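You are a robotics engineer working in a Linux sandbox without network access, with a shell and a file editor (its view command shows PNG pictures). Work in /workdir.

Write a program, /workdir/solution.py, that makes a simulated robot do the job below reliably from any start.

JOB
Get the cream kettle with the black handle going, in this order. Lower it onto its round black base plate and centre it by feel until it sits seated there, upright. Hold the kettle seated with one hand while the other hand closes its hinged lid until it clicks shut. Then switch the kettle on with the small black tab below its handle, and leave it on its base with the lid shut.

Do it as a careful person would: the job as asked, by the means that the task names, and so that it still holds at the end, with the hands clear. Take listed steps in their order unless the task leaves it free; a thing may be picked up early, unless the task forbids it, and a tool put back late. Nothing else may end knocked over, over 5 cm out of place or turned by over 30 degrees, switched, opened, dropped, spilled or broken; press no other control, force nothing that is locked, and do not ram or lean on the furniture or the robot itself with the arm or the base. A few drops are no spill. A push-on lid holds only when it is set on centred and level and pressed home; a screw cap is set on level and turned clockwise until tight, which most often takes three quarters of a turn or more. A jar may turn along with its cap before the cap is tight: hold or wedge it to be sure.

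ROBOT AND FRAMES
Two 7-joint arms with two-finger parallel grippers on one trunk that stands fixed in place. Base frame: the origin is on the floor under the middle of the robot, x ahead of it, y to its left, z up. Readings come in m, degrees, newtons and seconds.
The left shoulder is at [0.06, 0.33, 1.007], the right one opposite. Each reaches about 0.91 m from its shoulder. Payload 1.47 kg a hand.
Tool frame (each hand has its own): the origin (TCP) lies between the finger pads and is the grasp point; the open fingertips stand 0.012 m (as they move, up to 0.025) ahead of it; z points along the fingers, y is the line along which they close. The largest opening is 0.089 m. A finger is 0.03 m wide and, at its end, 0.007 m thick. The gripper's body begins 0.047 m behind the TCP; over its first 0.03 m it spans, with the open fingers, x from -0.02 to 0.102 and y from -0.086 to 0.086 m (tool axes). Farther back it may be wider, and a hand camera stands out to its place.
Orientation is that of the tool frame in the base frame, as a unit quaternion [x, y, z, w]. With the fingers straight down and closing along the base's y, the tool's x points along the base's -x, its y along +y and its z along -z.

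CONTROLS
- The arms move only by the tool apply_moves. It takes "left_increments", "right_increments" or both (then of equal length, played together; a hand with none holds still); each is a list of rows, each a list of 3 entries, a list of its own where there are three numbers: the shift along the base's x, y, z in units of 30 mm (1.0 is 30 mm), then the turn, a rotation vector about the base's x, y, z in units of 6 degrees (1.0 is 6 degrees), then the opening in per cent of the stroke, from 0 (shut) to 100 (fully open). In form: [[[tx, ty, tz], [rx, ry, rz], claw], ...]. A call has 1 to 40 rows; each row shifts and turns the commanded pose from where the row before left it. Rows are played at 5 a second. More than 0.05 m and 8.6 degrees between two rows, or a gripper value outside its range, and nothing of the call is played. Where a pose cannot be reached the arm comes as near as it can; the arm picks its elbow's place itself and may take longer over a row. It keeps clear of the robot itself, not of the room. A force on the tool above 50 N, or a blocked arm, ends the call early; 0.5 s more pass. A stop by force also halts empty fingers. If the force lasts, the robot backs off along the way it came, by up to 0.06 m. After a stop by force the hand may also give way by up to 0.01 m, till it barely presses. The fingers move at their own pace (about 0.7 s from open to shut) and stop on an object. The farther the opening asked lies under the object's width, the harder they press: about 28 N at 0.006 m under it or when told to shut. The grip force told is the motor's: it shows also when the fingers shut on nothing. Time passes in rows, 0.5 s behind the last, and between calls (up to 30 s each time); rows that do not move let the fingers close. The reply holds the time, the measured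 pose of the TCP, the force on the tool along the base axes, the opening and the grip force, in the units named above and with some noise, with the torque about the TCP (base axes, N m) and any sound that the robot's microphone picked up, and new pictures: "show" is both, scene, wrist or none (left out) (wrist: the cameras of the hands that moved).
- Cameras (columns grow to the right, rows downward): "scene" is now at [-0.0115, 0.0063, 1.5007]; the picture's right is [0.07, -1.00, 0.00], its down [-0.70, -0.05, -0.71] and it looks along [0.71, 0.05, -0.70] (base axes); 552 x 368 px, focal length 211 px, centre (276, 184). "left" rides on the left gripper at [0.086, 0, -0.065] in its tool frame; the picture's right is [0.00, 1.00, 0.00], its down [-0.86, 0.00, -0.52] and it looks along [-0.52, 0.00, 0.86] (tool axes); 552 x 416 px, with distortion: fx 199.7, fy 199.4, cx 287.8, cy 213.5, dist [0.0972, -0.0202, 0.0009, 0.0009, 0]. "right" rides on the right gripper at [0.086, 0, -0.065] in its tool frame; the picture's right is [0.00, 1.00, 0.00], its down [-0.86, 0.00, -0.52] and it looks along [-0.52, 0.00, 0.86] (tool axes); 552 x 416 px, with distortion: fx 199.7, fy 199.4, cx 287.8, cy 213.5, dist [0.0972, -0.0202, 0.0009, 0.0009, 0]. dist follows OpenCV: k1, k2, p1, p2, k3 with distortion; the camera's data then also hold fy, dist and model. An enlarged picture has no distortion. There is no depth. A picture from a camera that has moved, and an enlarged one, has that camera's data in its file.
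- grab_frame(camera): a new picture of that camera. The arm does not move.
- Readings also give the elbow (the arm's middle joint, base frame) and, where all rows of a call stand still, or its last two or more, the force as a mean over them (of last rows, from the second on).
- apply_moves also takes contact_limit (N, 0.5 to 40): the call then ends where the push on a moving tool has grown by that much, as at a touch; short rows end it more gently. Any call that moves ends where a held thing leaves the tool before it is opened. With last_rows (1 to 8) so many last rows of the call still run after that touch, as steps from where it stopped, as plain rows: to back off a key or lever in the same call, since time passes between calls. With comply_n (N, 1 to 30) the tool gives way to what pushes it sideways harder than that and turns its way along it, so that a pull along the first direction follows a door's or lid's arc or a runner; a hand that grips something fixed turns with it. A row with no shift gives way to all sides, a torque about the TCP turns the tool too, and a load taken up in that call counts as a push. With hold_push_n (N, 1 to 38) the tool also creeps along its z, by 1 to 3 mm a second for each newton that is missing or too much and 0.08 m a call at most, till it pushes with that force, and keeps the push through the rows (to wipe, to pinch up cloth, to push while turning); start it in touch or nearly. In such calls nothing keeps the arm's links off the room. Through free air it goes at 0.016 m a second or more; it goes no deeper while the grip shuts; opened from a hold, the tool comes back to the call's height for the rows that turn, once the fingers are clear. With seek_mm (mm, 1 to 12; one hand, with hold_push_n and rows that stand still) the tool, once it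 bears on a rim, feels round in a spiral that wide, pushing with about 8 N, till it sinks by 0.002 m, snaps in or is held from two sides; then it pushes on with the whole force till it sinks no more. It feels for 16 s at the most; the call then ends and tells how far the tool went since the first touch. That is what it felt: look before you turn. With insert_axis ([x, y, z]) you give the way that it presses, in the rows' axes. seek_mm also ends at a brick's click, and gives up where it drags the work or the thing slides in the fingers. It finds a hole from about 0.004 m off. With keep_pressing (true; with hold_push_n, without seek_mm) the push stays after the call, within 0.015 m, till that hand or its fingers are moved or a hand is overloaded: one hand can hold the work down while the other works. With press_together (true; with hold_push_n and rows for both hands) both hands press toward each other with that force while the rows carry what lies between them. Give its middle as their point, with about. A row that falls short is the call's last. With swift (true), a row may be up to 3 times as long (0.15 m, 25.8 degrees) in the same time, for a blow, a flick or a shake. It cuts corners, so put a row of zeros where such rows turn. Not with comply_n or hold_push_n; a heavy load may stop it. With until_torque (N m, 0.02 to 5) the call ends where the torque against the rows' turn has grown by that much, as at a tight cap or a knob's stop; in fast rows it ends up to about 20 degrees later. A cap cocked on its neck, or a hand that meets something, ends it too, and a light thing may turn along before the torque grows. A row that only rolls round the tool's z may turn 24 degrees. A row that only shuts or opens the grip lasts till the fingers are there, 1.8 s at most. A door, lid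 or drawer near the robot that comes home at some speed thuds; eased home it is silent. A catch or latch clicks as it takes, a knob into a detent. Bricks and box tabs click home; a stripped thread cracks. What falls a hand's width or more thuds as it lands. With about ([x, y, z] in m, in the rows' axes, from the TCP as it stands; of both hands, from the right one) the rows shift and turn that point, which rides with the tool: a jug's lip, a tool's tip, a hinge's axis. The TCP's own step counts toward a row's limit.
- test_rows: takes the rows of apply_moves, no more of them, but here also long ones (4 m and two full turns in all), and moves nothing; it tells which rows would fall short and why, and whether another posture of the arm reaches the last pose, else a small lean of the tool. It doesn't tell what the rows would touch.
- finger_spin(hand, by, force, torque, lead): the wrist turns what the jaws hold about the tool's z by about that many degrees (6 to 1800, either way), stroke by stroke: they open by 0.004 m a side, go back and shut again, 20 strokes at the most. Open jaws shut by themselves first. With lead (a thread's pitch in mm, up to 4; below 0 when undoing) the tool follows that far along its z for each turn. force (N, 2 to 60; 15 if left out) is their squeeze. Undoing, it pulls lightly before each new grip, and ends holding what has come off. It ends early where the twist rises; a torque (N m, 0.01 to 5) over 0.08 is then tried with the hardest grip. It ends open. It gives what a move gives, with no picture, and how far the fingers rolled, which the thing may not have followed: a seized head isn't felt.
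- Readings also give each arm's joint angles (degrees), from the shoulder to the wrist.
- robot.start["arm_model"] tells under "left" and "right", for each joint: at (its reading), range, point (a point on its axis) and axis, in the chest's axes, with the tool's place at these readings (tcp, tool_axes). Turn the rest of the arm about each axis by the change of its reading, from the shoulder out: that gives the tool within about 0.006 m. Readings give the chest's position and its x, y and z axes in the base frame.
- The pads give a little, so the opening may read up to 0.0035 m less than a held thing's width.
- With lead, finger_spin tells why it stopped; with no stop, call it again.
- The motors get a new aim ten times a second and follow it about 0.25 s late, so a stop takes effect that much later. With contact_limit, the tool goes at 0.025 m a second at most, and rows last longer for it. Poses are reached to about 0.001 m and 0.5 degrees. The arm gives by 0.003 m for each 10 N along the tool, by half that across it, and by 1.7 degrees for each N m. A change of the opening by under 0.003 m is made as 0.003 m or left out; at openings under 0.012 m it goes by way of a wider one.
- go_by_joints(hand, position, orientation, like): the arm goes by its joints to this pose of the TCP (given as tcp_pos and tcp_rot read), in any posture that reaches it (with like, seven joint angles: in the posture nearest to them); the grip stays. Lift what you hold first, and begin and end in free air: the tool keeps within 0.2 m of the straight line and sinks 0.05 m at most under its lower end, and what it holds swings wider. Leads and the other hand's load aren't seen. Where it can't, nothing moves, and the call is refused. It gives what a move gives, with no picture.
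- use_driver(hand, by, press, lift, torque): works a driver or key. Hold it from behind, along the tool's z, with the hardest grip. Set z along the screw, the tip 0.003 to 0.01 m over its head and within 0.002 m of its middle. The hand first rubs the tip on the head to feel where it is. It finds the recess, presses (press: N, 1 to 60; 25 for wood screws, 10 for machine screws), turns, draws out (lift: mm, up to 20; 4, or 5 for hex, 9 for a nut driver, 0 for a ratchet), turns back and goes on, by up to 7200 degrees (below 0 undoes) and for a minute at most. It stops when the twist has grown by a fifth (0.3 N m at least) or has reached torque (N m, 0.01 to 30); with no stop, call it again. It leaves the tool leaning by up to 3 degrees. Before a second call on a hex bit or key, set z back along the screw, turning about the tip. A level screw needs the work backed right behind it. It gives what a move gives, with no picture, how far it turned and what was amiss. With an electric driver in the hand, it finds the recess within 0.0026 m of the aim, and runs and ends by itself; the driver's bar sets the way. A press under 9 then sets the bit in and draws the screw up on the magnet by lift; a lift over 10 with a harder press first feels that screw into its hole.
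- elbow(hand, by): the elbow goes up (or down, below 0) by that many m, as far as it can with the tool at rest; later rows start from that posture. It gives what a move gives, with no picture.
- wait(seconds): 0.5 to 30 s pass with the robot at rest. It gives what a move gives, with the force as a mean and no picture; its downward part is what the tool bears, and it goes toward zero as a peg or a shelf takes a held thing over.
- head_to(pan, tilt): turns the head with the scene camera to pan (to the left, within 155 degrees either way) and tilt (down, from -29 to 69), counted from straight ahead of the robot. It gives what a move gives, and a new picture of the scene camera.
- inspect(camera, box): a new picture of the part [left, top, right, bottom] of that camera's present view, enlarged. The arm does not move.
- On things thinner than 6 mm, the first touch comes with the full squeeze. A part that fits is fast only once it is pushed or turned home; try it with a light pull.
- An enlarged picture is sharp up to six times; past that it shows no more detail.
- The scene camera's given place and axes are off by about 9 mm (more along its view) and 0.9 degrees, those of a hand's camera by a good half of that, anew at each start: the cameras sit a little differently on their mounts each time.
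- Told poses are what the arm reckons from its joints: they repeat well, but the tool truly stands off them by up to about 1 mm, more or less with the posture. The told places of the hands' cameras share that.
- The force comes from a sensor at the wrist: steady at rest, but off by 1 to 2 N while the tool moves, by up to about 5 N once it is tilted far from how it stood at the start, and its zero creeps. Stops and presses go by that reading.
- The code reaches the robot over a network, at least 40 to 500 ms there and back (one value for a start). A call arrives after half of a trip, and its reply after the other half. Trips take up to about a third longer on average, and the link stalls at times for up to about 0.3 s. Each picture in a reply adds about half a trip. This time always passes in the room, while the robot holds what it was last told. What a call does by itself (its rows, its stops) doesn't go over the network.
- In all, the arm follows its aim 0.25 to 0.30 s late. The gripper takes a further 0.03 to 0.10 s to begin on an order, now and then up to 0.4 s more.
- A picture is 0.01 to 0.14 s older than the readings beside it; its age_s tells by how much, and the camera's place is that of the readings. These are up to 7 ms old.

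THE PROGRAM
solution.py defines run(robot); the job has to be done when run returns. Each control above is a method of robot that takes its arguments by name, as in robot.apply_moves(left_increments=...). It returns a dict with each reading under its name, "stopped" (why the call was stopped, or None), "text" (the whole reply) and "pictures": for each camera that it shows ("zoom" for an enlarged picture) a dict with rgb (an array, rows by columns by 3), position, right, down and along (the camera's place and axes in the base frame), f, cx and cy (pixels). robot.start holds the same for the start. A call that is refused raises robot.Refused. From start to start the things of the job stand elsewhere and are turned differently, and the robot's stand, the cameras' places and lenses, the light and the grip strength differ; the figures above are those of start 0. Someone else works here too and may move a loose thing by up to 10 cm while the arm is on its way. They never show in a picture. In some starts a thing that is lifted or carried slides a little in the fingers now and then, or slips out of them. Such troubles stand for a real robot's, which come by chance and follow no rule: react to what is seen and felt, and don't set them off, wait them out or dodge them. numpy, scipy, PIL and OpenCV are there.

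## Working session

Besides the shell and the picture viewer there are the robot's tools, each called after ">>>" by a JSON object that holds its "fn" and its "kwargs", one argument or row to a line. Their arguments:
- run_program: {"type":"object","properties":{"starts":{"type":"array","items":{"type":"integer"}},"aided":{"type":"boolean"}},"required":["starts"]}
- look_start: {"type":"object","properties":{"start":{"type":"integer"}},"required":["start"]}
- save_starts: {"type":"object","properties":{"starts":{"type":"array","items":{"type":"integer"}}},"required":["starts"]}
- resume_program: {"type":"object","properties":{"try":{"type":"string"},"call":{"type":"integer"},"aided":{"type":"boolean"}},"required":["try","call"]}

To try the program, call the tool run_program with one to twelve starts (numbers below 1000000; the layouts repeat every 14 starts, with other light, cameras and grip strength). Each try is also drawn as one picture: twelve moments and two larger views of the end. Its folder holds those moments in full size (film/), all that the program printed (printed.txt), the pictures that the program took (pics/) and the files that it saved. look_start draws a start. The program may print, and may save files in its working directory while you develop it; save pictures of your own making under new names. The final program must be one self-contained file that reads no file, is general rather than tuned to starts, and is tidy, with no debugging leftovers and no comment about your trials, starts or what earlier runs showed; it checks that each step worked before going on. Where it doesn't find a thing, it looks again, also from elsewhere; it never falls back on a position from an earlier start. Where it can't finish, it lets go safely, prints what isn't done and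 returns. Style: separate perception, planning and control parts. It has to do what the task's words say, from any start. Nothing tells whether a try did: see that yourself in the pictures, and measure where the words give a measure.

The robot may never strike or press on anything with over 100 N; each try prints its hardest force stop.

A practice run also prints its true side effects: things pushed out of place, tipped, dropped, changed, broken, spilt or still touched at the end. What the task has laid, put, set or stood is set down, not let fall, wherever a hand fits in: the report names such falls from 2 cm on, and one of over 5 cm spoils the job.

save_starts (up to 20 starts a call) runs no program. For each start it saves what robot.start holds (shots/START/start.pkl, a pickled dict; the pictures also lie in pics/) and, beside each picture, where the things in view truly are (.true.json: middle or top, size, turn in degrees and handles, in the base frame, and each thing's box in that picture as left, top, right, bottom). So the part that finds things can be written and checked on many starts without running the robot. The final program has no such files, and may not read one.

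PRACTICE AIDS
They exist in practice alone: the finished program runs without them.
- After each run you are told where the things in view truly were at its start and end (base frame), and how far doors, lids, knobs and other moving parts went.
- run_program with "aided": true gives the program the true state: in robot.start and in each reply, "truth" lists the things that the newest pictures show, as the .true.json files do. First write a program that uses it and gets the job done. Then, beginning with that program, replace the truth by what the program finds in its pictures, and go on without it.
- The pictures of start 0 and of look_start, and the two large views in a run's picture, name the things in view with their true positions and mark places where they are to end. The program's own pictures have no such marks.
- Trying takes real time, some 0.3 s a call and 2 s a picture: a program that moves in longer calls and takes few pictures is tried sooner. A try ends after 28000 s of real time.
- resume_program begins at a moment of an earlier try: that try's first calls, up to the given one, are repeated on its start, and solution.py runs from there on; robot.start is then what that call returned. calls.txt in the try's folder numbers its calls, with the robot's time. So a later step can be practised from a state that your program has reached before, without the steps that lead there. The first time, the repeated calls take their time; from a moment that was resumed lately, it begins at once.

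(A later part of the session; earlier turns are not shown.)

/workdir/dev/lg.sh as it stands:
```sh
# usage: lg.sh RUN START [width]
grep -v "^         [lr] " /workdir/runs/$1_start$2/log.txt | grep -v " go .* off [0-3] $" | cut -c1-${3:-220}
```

```bash
cd /workdir/dev; bash lg.sh 024 111 200 | head -120; ls ../runs | tail -20
```

```text
[43 t65] survey  K [430.4  42.1 858.7] yaw -65.1 tilt 0.0 B [747.9  20.5 860. ] sup B431/0.91 B193/0.46 B76/0.16 B102/0.24 (18s)
[43 t65] next_carry right lifts True m 22 -> [747.9  20.5 876. ] -136 (4s)
[56 t102] see_kettle  K [430.3  41.8 860.4] yaw -65.1 tilt 0.2 B [747.9  20.5 860. ] sup K165/0.81 
[58 t107] enter F [0. 0. 0.] T [-0.09, 0.17, 0.0] q [ -10.   -6.   52.  153. -161.   59.  -95.] gap 0.7 
[64 t119] see_kettle  K [434.2  40.1 902.6] yaw -66.9 tilt 1.7 B [747.9  20.5 860.4] sup K127/0.81 
[64 t119] lift F [ -0.1   0.4 -13.8] T [-0.9, -0.43, -0.07] q [  -8.  -16.   49.  152. -160.   49.  -87.] gap 3.4 
[73 t140] carry F [ -0.3   0.3 -14.6] T [-0.73, 0.62, 0.08] q [  20.   53.   40.   78. -117.  108. -148.] gap 4.1 
   [77] HOP 16 mm left [43.6, -12.2, -26.2, 90.8, 30.0, 78.5, 11.7] -> [ 51.  -1. -45.  95.  43.  71.  55.] got [ 36.  -1. -30.  95.  43.  72.  54.]
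[83 t150] see_both True K [748.5  21.5 900.2] yaw -136.6 tilt 0.9 B [744.2  19.1 860.2] sup K105/0.68 B39/0.91 
[84 t153] carry F [ -0.7   0.1 -14.6] T [-0.75, 0.6, 0.05] q [  19.   52.   41.   80. -116.  107. -147.] gap 4.2 
[94 t166] set_down F [-0.5  0.2 -0.5] T [0.1, 0.04, 0.05] q [  20.   54.   39.   80. -116.  107. -142.] gap 0.0 
[99 t168] see_both True K [743.8  18.7 876.4] yaw -134.8 tilt 0.0 B [744.3  18.5 860.4] sup K140/0.71 B42/0.89 
[101 t174] withdraw F [-0.4  0.2 -0.9] T [0.1, 0.03, 0.07] q [  25.   55.   41.   79. -114.  114. -142.] gap 0.7 
[101 t174] hold_and_shut 15 left
[116 t193] see_kettle  K [743.1  19.8 877.5] yaw -135.0 tilt 0.1 B [744.3  18.5 860.4] sup K68/0.66 K76/0.68 
[119 t200] check_hold 0.0232 F [-1.2 -0.8 -0.1] 
   [127] HOP 12 mm right [-29.7, 11.8, 92.6, 87.4, -76.6, 75.2, -50.2] -> [-32.  29. 102.  87. -82.  78.   4.] got [-34.  26. 100.  87. -79.  76.   3.]
   [128] HOP 68 mm right [-33.5, 26.2, 99.8, 86.7, -79.2, 75.5, 3.4] -> [-35.  46. 110.  86. -88.  81.  58.] got [-41.  31.  99.  86. -70.  66.  56.]
[128 t214] go TROUBLE the right arm took another posture
Setback: the right arm took another posture.
[142 t236] see_kettle  K [743.8  19.6 877.7] yaw -134.7 tilt 0.2 B [744.3  18.5 860.4] sup K92/0.72 K80/0.70 
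[142 t236] hold_and_shut 16 left
[150 t248] see_kettle  K [743.3  20.  877.8] yaw -135.3 tilt 0.2 B [744.3  18.5 860.4] sup K68/0.63 K74/0.65 
[153 t254] check_hold 0.0235 F [-1.2 -0.7 -0.1] 
   [158] HOP 20 mm right [-9.9, -3.9, 31.7, 80.4, -15.1, 74.6, -23.4] -> [-27.   1.  55.  85. -25.  60.  10.] got [ -8.   1.  35.  84. -24.  61.   9.]
   [178] heard click
[178 t296] press (np.True_, True) right [ 739.2   26.9 1130.7] F [ 4.6  3.6 18.1] 
[179 t299] check_hold 0.0232 F [-2.4 -1.   0. ] 
[197 t326] see_kettle  K [744.1  20.8 876.6] yaw -134.4 tilt 0.3 B [744.3  18.5 860.4] sup K99/0.68 
   [210] heard click
[210 t345] press (np.True_, True) left [634.2  53.5 923.8] F [-1.3 -0.2  0.4] 
[221 t361] press (np.False_, False) left [633.9  53.5 925.8] F [-1.4 -0.3  0.3] 
[227 t369] see_kettle  K [745.9  20.3 875.3] yaw -133.9 tilt 0.0 B [744.3  18.5 860.4] sup K77/0.68 
The kettle is on its base, shut and switched on.
[227 t369] end
022_start25
022_start27
022_start31
022_start38
023_start15
023_start25
023_start29
023_start39
024_start100
024_start101
024_start102
024_start103
024_start104
024_start105
024_start106
024_start107
024_start108
024_start109
024_start110
024_start111
```

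```bash
cd /workdir/dev; cat p0_head.py p1_view.py p2_things.py
```

```text
"""Seat a kettle on its base, shut its lid and switch it on, with a two-armed robot.

The kettle is too heavy to be held level by a pinch on its handle, so it is carried with both
fingers spread inside the handle's loop. Units are metres, degrees and newtons, in the base frame.
"""
import math
from contextlib import contextmanager, suppress
from copy import copy
from dataclasses import dataclass, field, replace
from itertools import cycle, product

import cv2
import numpy as np
from scipy import ndimage
from scipy.optimize import least_squares
from scipy.sparse.csgraph import dijkstra
from scipy.spatial.distance import cdist
from scipy.spatial.transform import Rotation

HANDS = ("left", "right")
OTHER = {"left": "right", "right": "left"}
OUTWARD = {"left": 1.0, "right": -1.0}
UP = np.array([0.0, 0.0, 1.0])
LEVEL = np.array([1.0, 1.0, 0.0])


class Trouble(Exception):
    """A step did not work out."""


class NoRoom(Trouble):
    """The room, as it was last seen, leaves no way to do a step."""


def heading(angle):
    """The level unit vector at that angle from the base's x."""
    return np.array([math.cos(math.radians(angle)), math.sin(math.radians(angle)), 0.0])


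def bearing(vector):
    return math.degrees(math.atan2(vector[1], vector[0]))


def wrap(angle):
    return (angle + 180.0) % 360.0 - 180.0


def turn(vector):
    """The rotation matrix of a rotation vector in degrees."""
    return Rotation.from_rotvec(vector, degrees=True).as_matrix()


def turn_between(start, end):
    return Rotation.from_matrix(end @ start.T).as_rotvec(degrees=True)


def pose_gap(first, second):
    """How far two poses of the tool are apart; a degree counts as two millimetres."""
    return max(np.linalg.norm(first[0] - second[0]), 0.002 * np.linalg.norm(turn_between(first[1], second[1])))


def tool_frame(yaw, pitch, roll=0.0):
    """Fingers toward yaw and pitch degrees below level; the camera is on top at no roll."""
    ahead, tilt = heading(yaw), math.radians(pitch)
    z = ahead * math.cos(tilt) - UP * math.sin(tilt)
    x = ahead * math.sin(tilt) + UP * math.cos(tilt)
    return np.column_stack([x, np.cross(z, x), z]) @ turn(UP * roll)


# ======================================================================================
# Perception: cameras and the counter
# ======================================================================================

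class View:
    """One picture, with its camera's place corrected by what is known of its mount."""

    def __init__(self, camera, picture, mounts, blockers=()):
        self.camera, self.mounts, self.blockers = camera, mounts, blockers
        self.told_place = np.array(picture["position"], float)
        axes = np.array([picture["right"], picture["down"], picture["along"]], float)
        self.told_axes = Rotation.from_matrix(axes).as_matrix()
        self.focal = np.array([picture["f"], picture.get("fy", picture["f"])], float)
        self.centre = np.array([picture["cx"], picture["cy"]], float) - 0.5
        self.distortion = np.array(picture.get("dist", np.zeros(5)), float)
        self.size = np.array(picture["rgb"].shape[1::-1])
        logs = np.log(cv2.GaussianBlur(picture["rgb"].astype(np.float32), (0, 0), 0.8) + 6.0)
        self.light = logs.mean(2)
        self.warmth = logs[..., 0] - logs[..., 2]
        self.green = logs[..., 1] - 0.5 * (logs[..., 0] + logs[..., 2])

    def placed(self, mount=None):
        """The camera's place and its axes as rows; a mount is a shift and a turn in those axes."""
        mount = self.mounts[self.camera] if mount is None else mount
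        return self.told_place + mount[:3] @ self.told_axes, turn(mount[3:]).T @ self.told_axes

    def shifted(self, shift):
        """The same picture, as if its camera had stood elsewhere by that much along its own axes."""
        view = copy(self)
        view.told_place = self.told_place + shift @ self.told_axes
        return view

    def project(self, points):
        """The points' pixels, and whether each lies in the picture."""
        place, axes = self.placed()
        local = (points - place) @ axes.T
        flat = np.clip(local[..., :2] / np.maximum(local[..., 2:], 1e-3), -1.6, 1.6)
        k1, k2, p1, p2, _ = self.distortion
        x, y = flat[..., 0], flat[..., 1]
        square = np.minimum(x * x + y * y, 3.5)
        radial = 1 + k1 * square + k2 * square ** 2
        bent = np.stack([x * radial + 2 * p1 * x * y + p2 * (square + 2 * x * x),
                         y * radial + p1 * (square + 2 * y * y) + 2 * p2 * x * y], -1)
        pixels = bent * self.focal + self.centre
        inside = (local[..., 2] > 0.02) & np.all((pixels >= 1) & (pixels <= self.size - 2), -1)
        return pixels, inside

    def sample(self, layer, pixels):
        return ndimage.map_coordinates(layer, [pixels[..., 1], pixels[..., 0]], order=1, mode="nearest")

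    def at(self, layer, points):
        """A layer's values where the points appear; zero outside the picture."""
        pixels, inside = self.project(points)
        return self.sample(layer, pixels) * inside

    def wood(self):
        """Where a whole picture shows the wooden counter: its warmest large part."""
        lit = self.light > np.percentile(self.light, 95) - 1.7
        warmth = cv2.GaussianBlur(self.warmth, (0, 0), 0.7)
        mask = lit & (warmth > np.percentile(warmth[lit], 92) - 0.19) & (np.abs(self.green) < 0.2)
        mask &= self.light > np.percentile(self.light[mask], 70) - 0.85
        labels, _ = ndimage.label(ndimage.binary_opening(mask, np.ones((3, 3))))
        return ((labels > 0) & (np.bincount(labels.ravel())[labels] > 250)).astype(np.float32)


def level_grid(x_range, y_range, step, height):
    x, y = np.meshgrid(np.arange(*x_range, step), np.arange(*y_range, step), indexing="ij")
    return np.stack([x, y, np.full_like(x, height)], -1)


def grain_layer(view):
    """The fine pattern of the wood in a picture; zero on everything else."""
    mask = ndimage.binary_erosion(view.wood(), iterations=2).astype(np.float32)
    mean = cv2.GaussianBlur(view.light * mask, (0, 0), 4) / (cv2.GaussianBlur(mask, (0, 0), 4) + 1e-4)
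    return np.clip(view.light - mean, -0.08, 0.08) * mask


def rough_counter(views):
    """The middle of the counter, at the height at which the pictures agree best on the wood."""
    woods, found = [view.wood() for view in views], []
    for height in np.arange(0.72, 1.0, 0.01):
        grid = level_grid((0.3, 1.0), (-0.8, 0.8), 0.01, height)
        votes = sum(view.at(wood, grid) for view, wood in zip(views, woods)) + 1e-6
        middle = np.average(grid.reshape(-1, 3), 0, votes.ravel() ** 2)
        found.append(((votes ** 3).sum() / (votes ** 2).sum(), middle))
    return max(found, key=lambda item: item[0])[1]


def match_grain(views, grains, height, reach):
    """Patches of the counter that two pictures share: both views, both places, and a weight."""
    step, half = 0.0025, 18
    grid = level_grid((0.2, 1.1), (-0.9, 0.9), step, height)
    maps = [view.at(grain, grid) for view, grain in zip(views, grains)]
    cover = [cv2.blur((m != 0).astype(np.float32), (2 * half, 2 * half)) for m in maps]
    edge, found = half + reach, []
    for row in range(edge, grid.shape[0] - edge, half):
        for column in range(edge, grid.shape[1] - edge, half):
            seen = [i for i in range(len(views)) if cover[i][row, column] > 0.6]
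            for first, second in ((a, b) for a in seen for b in seen if a < b):
                patch = maps[first][row - half:row + half, column - half:column + half]
                area = maps[second][row - edge:row + edge, column - edge:column + edge]
                score = cv2.matchTemplate(area, patch, cv2.TM_CCORR_NORMED)
                r, c = np.unravel_index(np.argmax(score), score.shape)
                if score[r, c] < 0.5 or min(r, c) == 0 or max(r, c) == 2 * reach:
                    continue
                near = score[r - 1:r + 2, c - 1:c + 2].astype(float)
                slope = np.array([near[2, 1] - near[0, 1], near[1, 2] - near[1, 0]]) / 2
                skew = (near[0, 2] + near[2, 0] - near[0, 0] - near[2, 2]) / 4
                curve = np.array([[2 * near[1, 1] - near[0, 1] - near[2, 1], skew],
                                  [skew, 2 * near[1, 1] - near[1, 0] - near[1, 2]]])
                if np.linalg.eigvalsh(curve)[0] < 0.004:
                    continue
                shift = (np.array([r, c]) - reach + np.linalg.solve(curve, slope)) * step
                weight = np.linalg.cholesky(curve / (1.05 - near[1, 1])).T / step
                found.append((first, second, grid[row, column], grid[row, column] + [*shift, 0.0], weight))
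    return [np.array(part) for part in zip(*found)]


def calibrate(views, mounts):
    """Fits the cameras' mounts so that all pictures agree on the counter; returns its height."""
    cameras = sorted(mounts)
    spread = np.concatenate([np.array([0.005, 0.005, 0.008, 0.5, 0.5, 0.5]) * (1.7 if c == "scene" else 1)
                             for c in cameras])
    grains = [grain_layer(view) for view in views]
    rough = rough_counter(views)[2]
    height = max(rough + np.arange(-0.04, 0.041, 0.02),
                 key=lambda h: sum(map(len, match_grain(views[::2], grains[::2], h, 8))))
    for reach in (12, 5, 3):
        matches = match_grain(views, grains, height, reach)
        if not matches or len(matches[0]) < 40:
            raise Trouble("the pictures share too little of the counter")
        first, second, here, there, weight = matches
        places, axes = map(np.array, zip(*(view.placed() for view in views)))
        rays = [np.einsum("nij,nj->ni", axes[i], p - places[i]) for i, p in ((first, here), (second, there))]

        def misfit(values):
            fitted = dict(zip(cameras, (values[:-1] * spread).reshape(-1, 6)))
            places, axes = map(np.array, zip(*(view.placed(fitted[view.camera]) for view in views)))
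            hits = []
            for index, ray in zip((first, second), rays):
                way = np.einsum("nji,nj->ni", axes[index], ray)
                hits.append(places[index, :2] + way[:, :2] * (values[-1] - places[index, 2:]) / way[:, 2:])
            return np.r_[2.0 * np.einsum("nij,nj->ni", weight, hits[0] - hits[1]).ravel(), 0.7 * values[:-1]]

        values = np.r_[np.concatenate([mounts[c] for c in cameras]) / spread, height]
        for loss in ("soft_l1", "cauchy"):
            values = least_squares(misfit, values, loss=loss, x_scale="jac", max_nfev=30).x
        mounts.update(zip(cameras, (values[:-1] * spread).reshape(-1, 6)))
        height = float(values[-1])
    return height


# ======================================================================================
# Perception: the kettle and its base
# ======================================================================================

# The kettle's frame starts at the middle of its foot: x toward the handle, z up.
SKIRT_RADIUS, SKIRT_HEIGHT = 0.0788, 0.0171
RIM_RADIUS, RIM_HEIGHT = 0.0577, 0.195
SPOUT_REACH, SPOUT_RISE, SPOUT_WIDTH = 0.0215, 0.0036, 16.7
HANDLE_LINE = np.array([(0.0733, 0.1795), (0.1034, 0.1802), (0.1145, 0.1719), (0.1218, 0.1571),
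                        (0.1267, 0.0669), (0.1185, 0.0513), (0.1054, 0.0445), (0.0806, 0.0382)])
HANDLE_RADIUS = 0.011
GAUGE_BEARING, GAUGE_HALF_WIDTH, GAUGE_SPAN = -101.5, 0.0123, (0.035, 0.125)
TAB_BEARING, TAB_HALF_WIDTH, TAB_SPAN, TAB_HEIGHT = -60.0, 0.0113, (0.098, 0.125), 0.0225
HINGE = np.array([0.061, 0.0, 0.199])
LID_OPEN, LID_MIDDLE, LID_RADIUS, LID_LENGTH = 82.0, 0.062, 0.0586, 0.11
KNOB_ALONG, KNOB_ABOVE = 0.078, 0.026
BASE_RADIUS, BASE_HEIGHT, BASE_FLOOR = 0.0903, 0.022, 0.016
CAMERA_PLAY = (0.0012, 0.0012, 0.003)
SIDEWAYS = np.array([0.0, 1.0, 0.0])


def unit(vectors):
    return vectors / np.linalg.norm(vectors, axis=-1, keepdims=True)


def ring(angles):
    return np.column_stack([np.cos(np.radians(angles)), np.sin(np.radians(angles)), 0.0 * angles])


def wall_radius(height):
    return np.interp(height, (0.035, RIM_HEIGHT), (SKIRT_RADIUS, RIM_RADIUS + 0.004))


def lid_point(angle, along, above):
    """A point that swings with the lid, in the kettle's frame."""
    return HINGE + turn(SIDEWAYS * angle) @ [-along, 0.0, above]


def handle_line(count):
    corners = np.insert(HANDLE_LINE, 1, 0.0, axis=1)
    length = np.r_[0.0, np.cumsum(np.linalg.norm(np.diff(corners, axis=0), axis=1))]
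    return np.column_stack([np.interp(np.linspace(0.0, length[-1], count), length, c) for c in corners.T])


def tube_outline(line, radius, eye, side):
    """One side of a tube as the eye sees it: points, tangents and the way out of the tube."""
    along = unit(np.gradient(line, axis=0))
    out = side * unit(np.cross(along, line - eye))
    return line + radius * out, along, out


def straight_edge(start, end, toward_light, count):
    return (np.linspace(start, end, count), np.tile(unit(end - start), (count, 1)),
            np.tile(toward_light, (count, 1)))


@dataclass(frozen=True)
class Thing:
    place: np.ndarray
    frame: np.ndarray = field(default_factory=lambda: np.eye(3))

    def point(self, local):
        return self.place + np.asarray(local) @ self.frame.T

    def local(self, points):
        return (points - self.place) @ self.frame

    def moved(self, change):
        """The thing shifted by change[:3] and turned by change[3:] about its own origin."""
        return replace(self, place=self.place + change[:3], frame=turn(change[3:]) @ self.frame)

    def hides(self, points, eye):
        steps = np.r_[0.006, 0.01, 0.015:0.6:0.0125][:, None, None]
        return (self.distance(points + steps * unit(eye - points)) < -0.0015).any(0)

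    def layer(self, view):
        """The picture in which the thing's edges are looked for."""
        return view.light

    def edges(self, eye):
        """The dark parts' borders that the eye sees: points, tangents and the way to the light side."""
        points, along, out = (np.vstack(part) for part in zip(*self.outline(self.local(eye))))
        points = self.point(points)
        seen = ~self.hides(points, eye)
        return points[seen], along[seen] @ self.frame.T, out[seen] @ self.frame.T


@dataclass(frozen=True)
class Kettle(Thing):
    lid: float = LID_OPEN

    @property
    def yaw(self):
        return bearing(self.frame[:, 0])

    @property
    def tilt(self):
        return math.degrees(math.acos(min(1.0, self.frame[2, 2])))

    def upright(self):
        return replace(self, frame=turn(UP * self.yaw))

    def parts_distance(self, points):
        """Signed distances from the body, the handle, the lid and the switch tab."""
        local = self.local(points)
        x, y, z = np.moveaxis(local, -1, 0)
        radius = np.hypot(x, y)
        spout = np.linalg.norm(local - [-0.06, 0.0, 0.178], axis=-1) - 0.022
        body = np.minimum(spout, box_distance(radius - wall_radius(z), np.abs(z - 0.098) - 0.098))
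        handle = np.hypot(box_distance(x - 0.102, np.abs(z - 0.111) - 0.046) - 0.022, y) - HANDLE_RADIUS
        handle = np.where(x > 0.05, handle, 1.0)
        swung = (local - HINGE) @ turn(SIDEWAYS * self.lid)
        disc = box_distance(np.hypot(swung[..., 0] + LID_MIDDLE, y) - LID_RADIUS,
                            -swung[..., 0] - LID_LENGTH, np.abs(swung[..., 2] - 0.002) - 0.007)
        knob = np.linalg.norm(swung - [-KNOB_ALONG, 0.0, KNOB_ABOVE - 0.01], axis=-1) - 0.012
        flat = np.abs(local @ turn(UP * TAB_BEARING) - [0.1, 0.0, TAB_HEIGHT])
        tab = box_distance(flat[..., 0] - 0.025, flat[..., 1] - TAB_HALF_WIDTH, flat[..., 2] - 0.004)
        return {"body": body, "handle": handle, "lid": np.minimum(disc, knob), "tab": tab}

    def distance(self, points, without=()):
        return np.min([d for part, d in self.parts_distance(points).items() if part not in without], axis=0)

    def outline(self, eye):
        angles = np.arange(-180.0, 180.0, 6.0)
        out = ring(angles)
        facing = out[out @ eye > SKIRT_RADIUS * 1.15]
        yield facing * SKIRT_RADIUS + UP * SKIRT_HEIGHT, np.cross(UP, facing), np.tile(UP, (len(facing), 1))
        lip = np.exp(-((180.0 - np.abs(angles)) / SPOUT_WIDTH) ** 2)[:, None]
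        rim = out * (RIM_RADIUS + SPOUT_REACH * lip) + UP * (RIM_HEIGHT + SPOUT_RISE * lip)
        if eye[2] > RIM_HEIGHT + 0.03:
            points, along, away = tube_outline(rim, -0.0015, eye, -1.0)
            yield points[4:-4], along[4:-4], away[4:-4]
        for side in (1.0, -1.0):
            yield tube_outline(handle_line(24), HANDLE_RADIUS, eye, side)
            out, across = heading(GAUGE_BEARING), side * heading(GAUGE_BEARING + 90.0)
            if unit(eye - out * SKIRT_RADIUS) @ out > 0.3:
                ends = [out * wall_radius(z) + across * GAUGE_HALF_WIDTH + UP * z for z in GAUGE_SPAN]
                yield straight_edge(*ends, across, 6)
            out, across = heading(TAB_BEARING), side * heading(TAB_BEARING + 90.0)
            level = UP * (TAB_HEIGHT - 0.003 * np.sign(eye @ across))
            yield straight_edge(*(out * r + across * TAB_HALF_WIDTH + level for r in TAB_SPAN), across, 5)
        if self.lid == LID_OPEN:
            lid = ring(np.arange(-130.0, 131.0, 13.0)) * (LID_RADIUS - 0.004) - [LID_MIDDLE, 0.0, 0.0]
            lid = HINGE + lid @ turn(SIDEWAYS * LID_OPEN).T
            side = np.sign((eye - HINGE) @ turn(SIDEWAYS * LID_OPEN)[:, 2])
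            points, along, away = tube_outline(lid, 0.004, eye, -side)
            clear = np.abs(points[:, 1]) > 0.04
            yield points[clear], along[clear], away[clear]


@dataclass(frozen=True)
class Base(Thing):

    def distance(self, points):
        x, y, z = np.moveaxis(self.local(points), -1, 0)
        return box_distance(np.hypot(x, y) - BASE_RADIUS, np.abs(z - BASE_HEIGHT / 2) - BASE_HEIGHT / 2)

    def outline(self, eye):
        out = ring(np.arange(0.0, 360.0, 5.0))
        yield out * BASE_RADIUS + UP * BASE_HEIGHT, np.cross(UP, out), out

    def layer(self, view):
        """The black top stands out by its colour, both from the wood and from the side that mirrors it."""
        return 2.0 * view.warmth + 0.2 * view.light


@dataclass(frozen=True)
class Balls:
    """Spheres that stand for a part of the robot."""
    centres: np.ndarray
    radii: np.ndarray

    def distance(self, points):
        return (cdist(points.reshape(-1, 3), self.centres) - self.radii).min(1).reshape(points.shape[:-1])

    def hides(self, points, eye):
        apart = np.linalg.norm(self.centres - eye, axis=1) > self.radii + 0.02
        centres, rays = self.centres[apart] - eye, unit(points - eye)
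        nearest = np.clip(rays @ centres.T, 0.0, np.linalg.norm(points - eye, axis=1, keepdims=True))
        misses = np.linalg.norm(nearest[..., None] * rays[:, None] - centres, axis=2)
        return (misses < self.radii[apart]).any(1)


def box_distance(*beyond):
    """A shape's signed distance, from how far a point lies beyond each of its faces."""
    beyond = np.stack(beyond)
    return np.linalg.norm(np.maximum(beyond, 0.0), axis=0) + np.minimum(beyond.max(0), 0.0)


def seen_edges(thing, view, others):
    """A thing's edges in a picture: points, pixels, normals to the light side, pixels per metre."""
    eye, axes = view.placed()
    points, along, out = thing.edges(eye)
    pixels, seen = view.project(points)
    for blocker in (*others, *view.blockers):
        seen &= ~blocker.hides(points, eye)
    normals = unit((view.project(points + 1e-3 * along)[0] - pixels)[:, ::-1] * [1.0, -1.0] + 1e-9)
    normals *= np.sign(((view.project(points + 1e-3 * out)[0] - pixels) * normals).sum(1))[:, None]
    scale = view.focal[0] / np.maximum((points - eye) @ axes[2], 0.02)
    return points[seen], pixels[seen], normals[seen], scale[seen]


def measure_edges(thing, view, others, reach):
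    """Looks across each edge for a step from dark to light; adds its offset (pixels) and contrast."""
    points, pixels, normals, scale = seen_edges(thing, view, others)
    layer, steps = thing.layer(view), np.linspace(-1.0, 1.0, 33)
    offsets = steps * np.maximum(reach * scale, 3.0)[:, None]

    def light(offsets):
        return view.sample(layer, pixels[:, None] + offsets[..., None] * normals[:, None])

    width = np.maximum(1.0, offsets[:, 1:2] - offsets[:, :1])
    before, after = light(offsets - width), light(offsets + width)
    rise = (np.exp(0.7 * after) - np.exp(0.7 * before)) * (1.0 - 0.4 * steps ** 2)
    rows, peak = np.arange(len(points)), np.clip(rise.argmax(1), 1, len(steps) - 2)
    low, top, high = (rise[rows, peak + k] for k in (-1, 0, 1))
    between = np.clip(0.5 * (high - low) / np.maximum(2 * top - low - high, 1e-6), -1.0, 1.0)
    offset = offsets[rows, peak] + between * (offsets[:, 1] - offsets[:, 0])
    contrast = np.diff(light(offset[:, None] + np.array([-2.0, 2.0]) * width), axis=1)[:, 0]
    return points, pixels + offset[:, None] * normals, normals, scale, offset, contrast


def fit(things, views, spreads, others=(), reaches=(0.012, 0.008, 0.005, 0.003)):
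    """Moves things onto their edges in the pictures, each by about its spread (3 shifts, 3 turns).

    Each picture's camera may be off by a little, too."""
    first, count = things, 6 * len(things)
    scales = np.r_[np.ravel(spreads), np.tile(CAMERA_PLAY, len(views))]
    values = np.zeros(len(scales))

    def unpack(values):
        changes = values * scales
        return ([thing.moved(change) for thing, change in zip(first, changes[:count].reshape(-1, 6))],
                [view.shifted(shift) for view, shift in zip(views, changes[count:].reshape(-1, 3))])

    for reach in reaches:
        (things, shifted), marks = unpack(values), []
        for which, thing in enumerate(things):
            around = [*others, *things[:which], *things[which + 1:]]
            for index, view in enumerate(shifted):
                points, pixels, normals, scale, _, contrast = measure_edges(thing, view, around, reach)
                weight = np.clip(contrast - 0.25, 0.0, 0.5) * 2 / (0.25 * reach * scale + 0.5)
                marks.append((which, index, thing.local(points), pixels, normals * weight[:, None]))

        def misfit(values):
            things, views = unpack(values)
            misses = np.concatenate([((views[i].project(things[k].point(local))[0] - pixels) * normals).sum(1)
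                                     for k, i, local, pixels, normals in marks])
            return np.r_[0.5 * np.sign(misses) * np.sqrt(np.log1p(misses ** 2)), values]

        values = least_squares(misfit, values, max_nfev=6).x
    return unpack(values)


def support(thing, views, others=()):
    """How many of a thing's edges the pictures show in their places, and what share that is."""
    found = []
    for view in views:
        *_, scale, offset, contrast = measure_edges(thing, view, others, 0.005)
        found.extend((contrast > 0.35) & (np.abs(offset) < 0.002 * scale + 0.8))
    return sum(found), sum(found) / max(len(found), 1)


def recognise(thing, views, spread, others):
    """A thing's pose close to the expected one, or None. A kettle's lid may have fallen down."""
    guesses = [thing, replace(thing, lid=0.0)] if isinstance(thing, Kettle) and thing.lid else [thing]
    best, best_share = None, 0.0
    for guess in guesses:
        (fitted,), shifted = fit([guess], views, [spread], others)
        count, share = support(fitted, shifted, others)
        if count >= 25 and share >= max(0.55, best_share + 0.12):
            best, best_share = replace(thing, place=fitted.place, frame=fitted.frame), share
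        if best_share > 0.75:
            break
    return best


def contrast_at(thing, views, shifts, others):
    """For each shift of a thing, the mean step from dark to light across its edges."""
    total, count = np.zeros(len(shifts)), 1e-6
    for view in views:
        eye = view.placed()[0]
        points, _, out = (part[::2] for part in thing.edges(eye))
        seen = np.ones(len(points), bool)
        for blocker in (*others, *view.blockers):
            seen &= ~blocker.hides(points, eye)
        dark, light = (view.at(view.light, shifts[:, None] + (points + step * out)[seen])
                       for step in (-0.007, 0.007))
        total += (np.clip(light - dark, -0.3, 0.9) * (dark * light > 0)).sum(1)
        count += len(points)
    return total / count


def search(thing, views, x_range, y_range, others=()):
    """The likeliest poses of an upright thing in that area, from whole pictures."""
    step, tile = 0.0125, 12
    grid = level_grid(x_range, y_range, step, thing.place[2])
    scores = np.zeros(grid.shape[:2])
    for row in range(0, grid.shape[0], tile):
        for column in range(0, grid.shape[1], tile):
            part = grid[row:row + tile, column:column + tile]
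            middle = part.mean((0, 1))
            score = contrast_at(replace(thing, place=middle), views, part.reshape(-1, 3) - middle, others)
            scores[row:row + tile, column:column + tile] = score.reshape(part.shape[:2])
    peaks = scores == ndimage.maximum_filter(scores, 5)
    shifts = level_grid((-0.012, 0.013), (-0.012, 0.013), 0.006, 0.0).reshape(-1, 3)
    found = []
    for place in grid[peaks][np.argsort(-scores[peaks])[:4]]:
        for yaw in range(0, 360, 8) if isinstance(thing, Kettle) else [0]:
            turned = replace(thing, place=place, frame=turn(UP * yaw))
            score = contrast_at(turned, views, shifts, others)
            found.append((score.max(), replace(turned, place=place + shifts[score.argmax()])))
    return [thing for _, thing in sorted(found, key=lambda item: -item[0])[:4]]


def find(thing, views, x_range, y_range, others=()):
    """An upright thing's pose in that area, or None where the pictures do not show it."""
    spread = (0.02, 0.02, 0.002, 0.1, 0.1, 10.0 if isinstance(thing, Kettle) else 0.0)
    found = [fit([guess], views, [spread], others) for guess in search(thing, views, x_range, y_range, others)]
    ratings = np.array([support(things[0], shifted, others) for things, shifted in found])
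    best = np.argmax(ratings[:, 0] * ratings[:, 1] ** 2)
    return found[best][0][0] if ratings[best, 0] >= 45 and ratings[best, 1] >= 0.55 else None
```

```bash
cd /workdir/dev; cat p2b_map.py p3_arm.py
```

```text
# ======================================================================================
# Perception: what else stands on the counter
# ======================================================================================

CELL = 0.01
MAP_X, MAP_Y = (-0.4, 1.2), (-1.0, 1.0)
TALLEST = 0.36
SHELF_HEIGHTS, SHELF_DEPTHS = (0.55, 0.65), (0.26, 0.38)


def flat_cells(views, height):
    """Where several pairs of pictures show the same pattern at the counter's level, as on a cloth."""
    grid = level_grid(MAP_X, MAP_Y, CELL / 3, height + 0.004)

    def blur(layer):
        return cv2.blur(layer, (13, 13))

    maps = [view.at(view.light, grid).astype(np.float32) for view in views]
    maps = [(m - blur(m)) * (blur(np.float32(m > 0)) > 0.99) for m in maps]
    power = [blur(m * m) + 0.003 for m in maps]
    votes = sum(blur(maps[a] * maps[b]) > 0.65 * np.sqrt(power[a] * power[b])
                for a in range(len(views)) for b in range(a)
                if np.linalg.norm(views[a].told_place - views[b].told_place) > 0.15)
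    return votes[::3, ::3] >= 3


def counter_outline(votes, grid):
    """From where the wood is seen: how far each cell lies inside the counter's front, back and ends."""
    labels, _ = ndimage.label(ndimage.binary_opening(votes >= 4, iterations=2))
    sizes = np.bincount(labels.ravel())
    sizes[0] = 0
    if sizes.max() < 500:
        raise Trouble("no counter is in sight")
    middle, sides, angle = cv2.minAreaRect(grid[sizes[labels] > 0.2 * sizes.max(), :2].astype(np.float32))
    middle, inward = np.array([*middle, 0.0]), heading(angle + 90.0 * (sides[1] < sides[0]))
    inward *= np.sign(inward @ middle)
    depth, aside = (grid - middle) @ inward, (grid - middle) @ np.cross(UP, inward)
    return min(sides) / 2 + depth, min(sides) / 2 - depth, max(sides) / 2 - np.abs(aside)


class Room:
    """The counter and all but the known things on it. What is not seen to be flat counts as tall."""

    def __init__(self, views, height, known):
        grid = level_grid(MAP_X, MAP_Y, CELL, height)
        votes = sum(view.at(view.wood(), grid) > 0.5 for view in views)
        front, back, ends = counter_outline(votes, grid)
        counter = (front > 0) & (back > 0) & (ends > 0)
        bare = counter & (votes >= 2)
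        from_known = np.min([thing.distance(grid + UP * z) for thing in known for z in (0.02, 0.17, 0.3)], axis=0)
        bare |= from_known < 0.005
        flat = ndimage.binary_closing(bare | flat_cells(views, height), iterations=2)
        flat = ndimage.binary_dilation(ndimage.binary_opening(flat & ~bare, np.ones((9, 9))), iterations=2)
        tall = ndimage.binary_opening(counter & ~bare & ~flat & (front > 0.08), np.ones((3, 3)))
        tall = ndimage.binary_propagation(tall & (from_known > 0.06), mask=tall)
        # The cameras see a little way under what stands on feet, most of all from the front.
        tall = ndimage.binary_dilation(tall | ndimage.binary_closing(tall, iterations=4), np.ones((5, 3)), origin=(1, 0))
        heights = np.where(counter | (front <= 0), tall * TALLEST, np.inf)
        levels = np.arange(0.0, 0.95, CELL)
        shelf = back[..., None] < np.interp(levels, SHELF_HEIGHTS, SHELF_DEPTHS, left=0.0)
        solid = (levels < heights[..., None]) | (shelf & (levels > SHELF_HEIGHTS[0]))
        self.height, self.corner, self.heights, self.front = height, grid[0, 0], heights, front
        self.field = (ndimage.distance_transform_edt(~solid) - 0.5) * CELL
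        self.spare = ndimage.distance_transform_edt(bare & (front > 0.08)) * CELL

    def distance(self, points):
        """The distance from anything that rises above the counter."""
        cells = np.moveaxis((points - self.corner) / CELL, -1, 0)
        return ndimage.map_coordinates(self.field, cells, order=1, mode="nearest")

    def hides(self, points, eye):
        shares = np.linspace(0.1, 0.95, 24)[:, None, None]
        return (self.distance(points + shares * (eye - points)) < 0).any(0)

    def under(self, layer, points):
        return ndimage.map_coordinates(layer, np.moveaxis((points - self.corner)[..., :2] / CELL, -1, 0), order=1)

    def bare_around(self, points):
        """How far the bare counter reaches round the points."""
        return self.under(self.spare, points)

    def from_edge(self, points):
        return self.under(self.front, points)


# ======================================================================================
# Planning: the arms
# ======================================================================================

# Spheres (link, forward, outward, up, radius) round the upright arm, from its shoulder.
ARM_SPHERES = np.array([
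    (0, 0.0, 0.0, -0.13, 0.07), (1, 0.0, 0.015, -0.02, 0.072),
    (2, 0.0, -0.06, 0.0, 0.066), (2, 0.0, -0.042, 0.09, 0.076), (2, 0.0, 0.0, 0.17, 0.055),
    (3, 0.02, 0.0, 0.24, 0.07), (3, 0.052, 0.0, 0.293, 0.085),
    (4, 0.0, 0.0, 0.35, 0.075), (4, -0.025, 0.0, 0.42, 0.06), (4, -0.025, 0.0, 0.47, 0.05),
    (5, -0.025, 0.0, 0.52, 0.048), (5, -0.025, 0.035, 0.57, 0.048), (5, -0.025, 0.05, 0.635, 0.046),
    (6, -0.025, -0.005, 0.635, 0.055), (6, -0.065, 0.0, 0.635, 0.055), (6, -0.101, 0.0, 0.63, 0.055),
    (6, -0.101, 0.0, 0.68, 0.046)])
# Spheres (x, y, z, radius) round the gripper's body and camera, in the tool frame.
GRIPPER_SPHERES = np.array([
    (0.0, 0.0, -0.175, 0.052), (0.0, 0.018, -0.13, 0.041), (0.0, -0.018, -0.13, 0.041),
    (0.004, 0.024, -0.097, 0.035), (0.004, -0.024, -0.097, 0.035), (0.003, 0.0, -0.07, 0.026),
    (0.003, 0.032, -0.07, 0.026), (0.003, -0.032, -0.07, 0.026), (-0.038, 0.0, -0.102, 0.025),
    (0.06, 0.0, -0.108, 0.018), (0.092, 0.0, -0.08, 0.027)])
HAND_CAMERA = np.array([0.086, 0.0, -0.065])
FULL_OPENING = 0.089
FINGER_SPHERES = 6
LONGEST_STEP = np.array([20.0, 20.0, 20.0, 20.0, 35.0, 30.0, 70.0])


def hand_spheres(opening):
    """The spheres round a hand at that opening; the last FINGER_SPHERES are the fingers."""
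    half, back = opening / 2, 0.013 * (opening / FULL_OPENING) ** 2
    knuckles = [(0.0, side * (0.04 + 0.7 * half), -0.046 - 0.45 * half, 0.015) for side in (1, -1)]
    fingers = [(0.0, side * (half + aside), ahead - back, radius) for side in (1, -1)
               for aside, ahead, radius in ((0.016, -0.032, 0.017), (0.003, -0.012, 0.014),
                                            (0.0, 0.011, 0.014))]
    return np.vstack([GRIPPER_SPHERES, knuckles, fingers])


class Arm:
    """The kinematics of one arm, for many postures at a time."""

    def __init__(self, start, hand):
        model = start["arm_model"][hand]
        chest, origin = np.array(start["chest axes"]).T, np.array(start["chest position"])
        self.hand = hand
        self.low, self.high = np.array(model["range"]).T
        self.points = np.array(model["point"]) @ chest.T + origin
        self.axes = np.array(model["axis"]) @ chest.T
        self.axes /= np.linalg.norm(self.axes, axis=1, keepdims=True)
        self.tcp = chest @ np.array(model["tcp"]) + origin
        self.tool = Rotation.from_matrix(chest @ np.array(model["tool_axes"]).T).as_matrix()
        tcp, tool, points, axes, _ = self.forward(-np.array(model["at"]))
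        self.tcp, self.tool, self.points, self.axes = tcp[0], tool[0], points[0], axes[0]
        self.shoulder = self.points[1]
        self.centres = self.shoulder + ARM_SPHERES[:, 1:4] * [1.0, OUTWARD[hand], 1.0]

    def forward(self, postures):
        """The tool's place and axes, each joint's point and axis, and each link's motion."""
        angles = np.radians(np.atleast_2d(postures))[:, :, None, None]
        frame, shift = np.tile(np.eye(3), (len(angles), 1, 1)), np.zeros((len(angles), 3))
        points, axes, links = [], [], [(frame, shift)]
        for joint, (point, axis) in enumerate(zip(self.points, self.axes)):
            points.append(frame @ point + shift)
            axes.append(frame @ axis)
            cross = np.cross(np.eye(3), axis)
            angle = angles[:, joint]
            frame = frame @ (np.eye(3) + np.sin(angle) * cross + (1 - np.cos(angle)) * (cross @ cross))
            shift = points[-1] - frame @ point
            links.append((frame, shift))
        return frame @ self.tcp + shift, frame @ self.tool, np.stack(points, 1), np.stack(axes, 1), links

    def pose(self, posture):
        place, frame = self.forward(posture)[:2]
        return place[0], frame[0]

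    def solve(self, postures, place, frame, steps):
        """Moves the postures to the pose by the least joint motion, as the robot itself does.

        Returns them and how far each still is from the pose."""
        postures = np.array(np.atleast_2d(postures), float)
        for step in range(steps + 1):
            tcp, tool, points, axes, _ = self.forward(postures)
            twist = Rotation.from_matrix(frame @ tool.transpose(0, 2, 1)).as_rotvec()
            error = np.concatenate([place - tcp, 0.3 * twist], 1)
            miss = np.linalg.norm(error, axis=1)
            if step == steps or miss.max() < 2e-4:
                return postures, miss
            columns = np.concatenate([np.cross(axes, tcp[:, None] - points), 0.3 * axes], 2)
            gram = columns.transpose(0, 2, 1) @ columns + 2e-4 * np.eye(6)
            change = (columns @ np.linalg.solve(gram, error[..., None]))[..., 0]
            change *= 0.4 / np.maximum(0.4, np.abs(change).max(1, keepdims=True))
            postures = np.clip(postures + np.degrees(change), self.low, self.high)

    def follow(self, postures, places, frames):
        """The postures (path, step, joint) along paths of tool poses, and the worst miss on each."""
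        track, worst = [], 0.0
        for step in range(places.shape[1]):
            postures, miss = self.solve(postures, places[:, step], frames[:, step], 3)
            track.append(postures)
            worst = np.maximum(worst, miss)
        return np.stack(track, 1), worst

    def steps(self, start, goal):
        """Postures on the straight way by the joints, so close together that the robot keeps to it.

        Where its wrist would sink far more than its tool, the robot would choose another posture."""
        shares = np.linspace(0.0, 1.0, 61)
        way = start + shares[:, None] * (goal - start)
        tcp, _, points, _, _ = self.forward(way)
        sinks = np.maximum(0.0, -np.diff(np.column_stack([tcp[:, 2], points[:, [3, 5], 2]]), axis=0))
        efforts = np.column_stack([np.abs(np.diff(way, axis=0)) / LONGEST_STEP, (sinks - sinks[:, :1]) / 0.04])
        effort = np.r_[0.0, np.cumsum(efforts.max(1))]
        shares = np.interp(np.linspace(0.0, effort[-1], math.ceil(effort[-1]) + 1), effort, shares)
        return start + shares[1:, None] * (goal - start)

    def guesses(self, wrists, random):
        """For each place of the wrist, an elbow-up posture to start solving from."""
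        facing = -OUTWARD[self.hand] * np.degrees(np.arctan2(*(wrists - self.shoulder).T[1::-1]))
        postures = random.uniform(-1, 1, (len(wrists), 7)) * [50, 40, 70, 50, 170, 50, 170]
        postures[:, 0] += facing
        return postures + [0, 10, 0, 80, 0, 50, 0]

    def leeway(self, postures):
        """How far each posture is from a joint's end stop or a stretched elbow."""
        stops = np.minimum(postures - self.low, self.high - postures).min(1)
        return np.min([stops, postures[:, 3] - 23.0, 135.0 - np.abs(postures[:, [0, 2]]).max(1)], axis=0)

    def spheres(self, postures, opening):
        """Centres (posture, sphere, 3) and radii of the spheres round the arm and its hand."""
        tcp, tool, _, _, links = self.forward(postures)
        hand = hand_spheres(opening)
        arm = [links[int(link)][0] @ centre + links[int(link)][1]
               for link, centre in zip(ARM_SPHERES[:, 0], self.centres)]
        held = tcp[:, None] + hand[:, :3] @ tool.transpose(0, 2, 1)
        return np.concatenate([np.stack(arm, 1), held], 1), np.r_[ARM_SPHERES[:, 4], hand[:, 3]]

    def balls(self, posture, opening):
        centres, radii = self.spheres(posture, opening)
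        return Balls(centres[0], radii)
```

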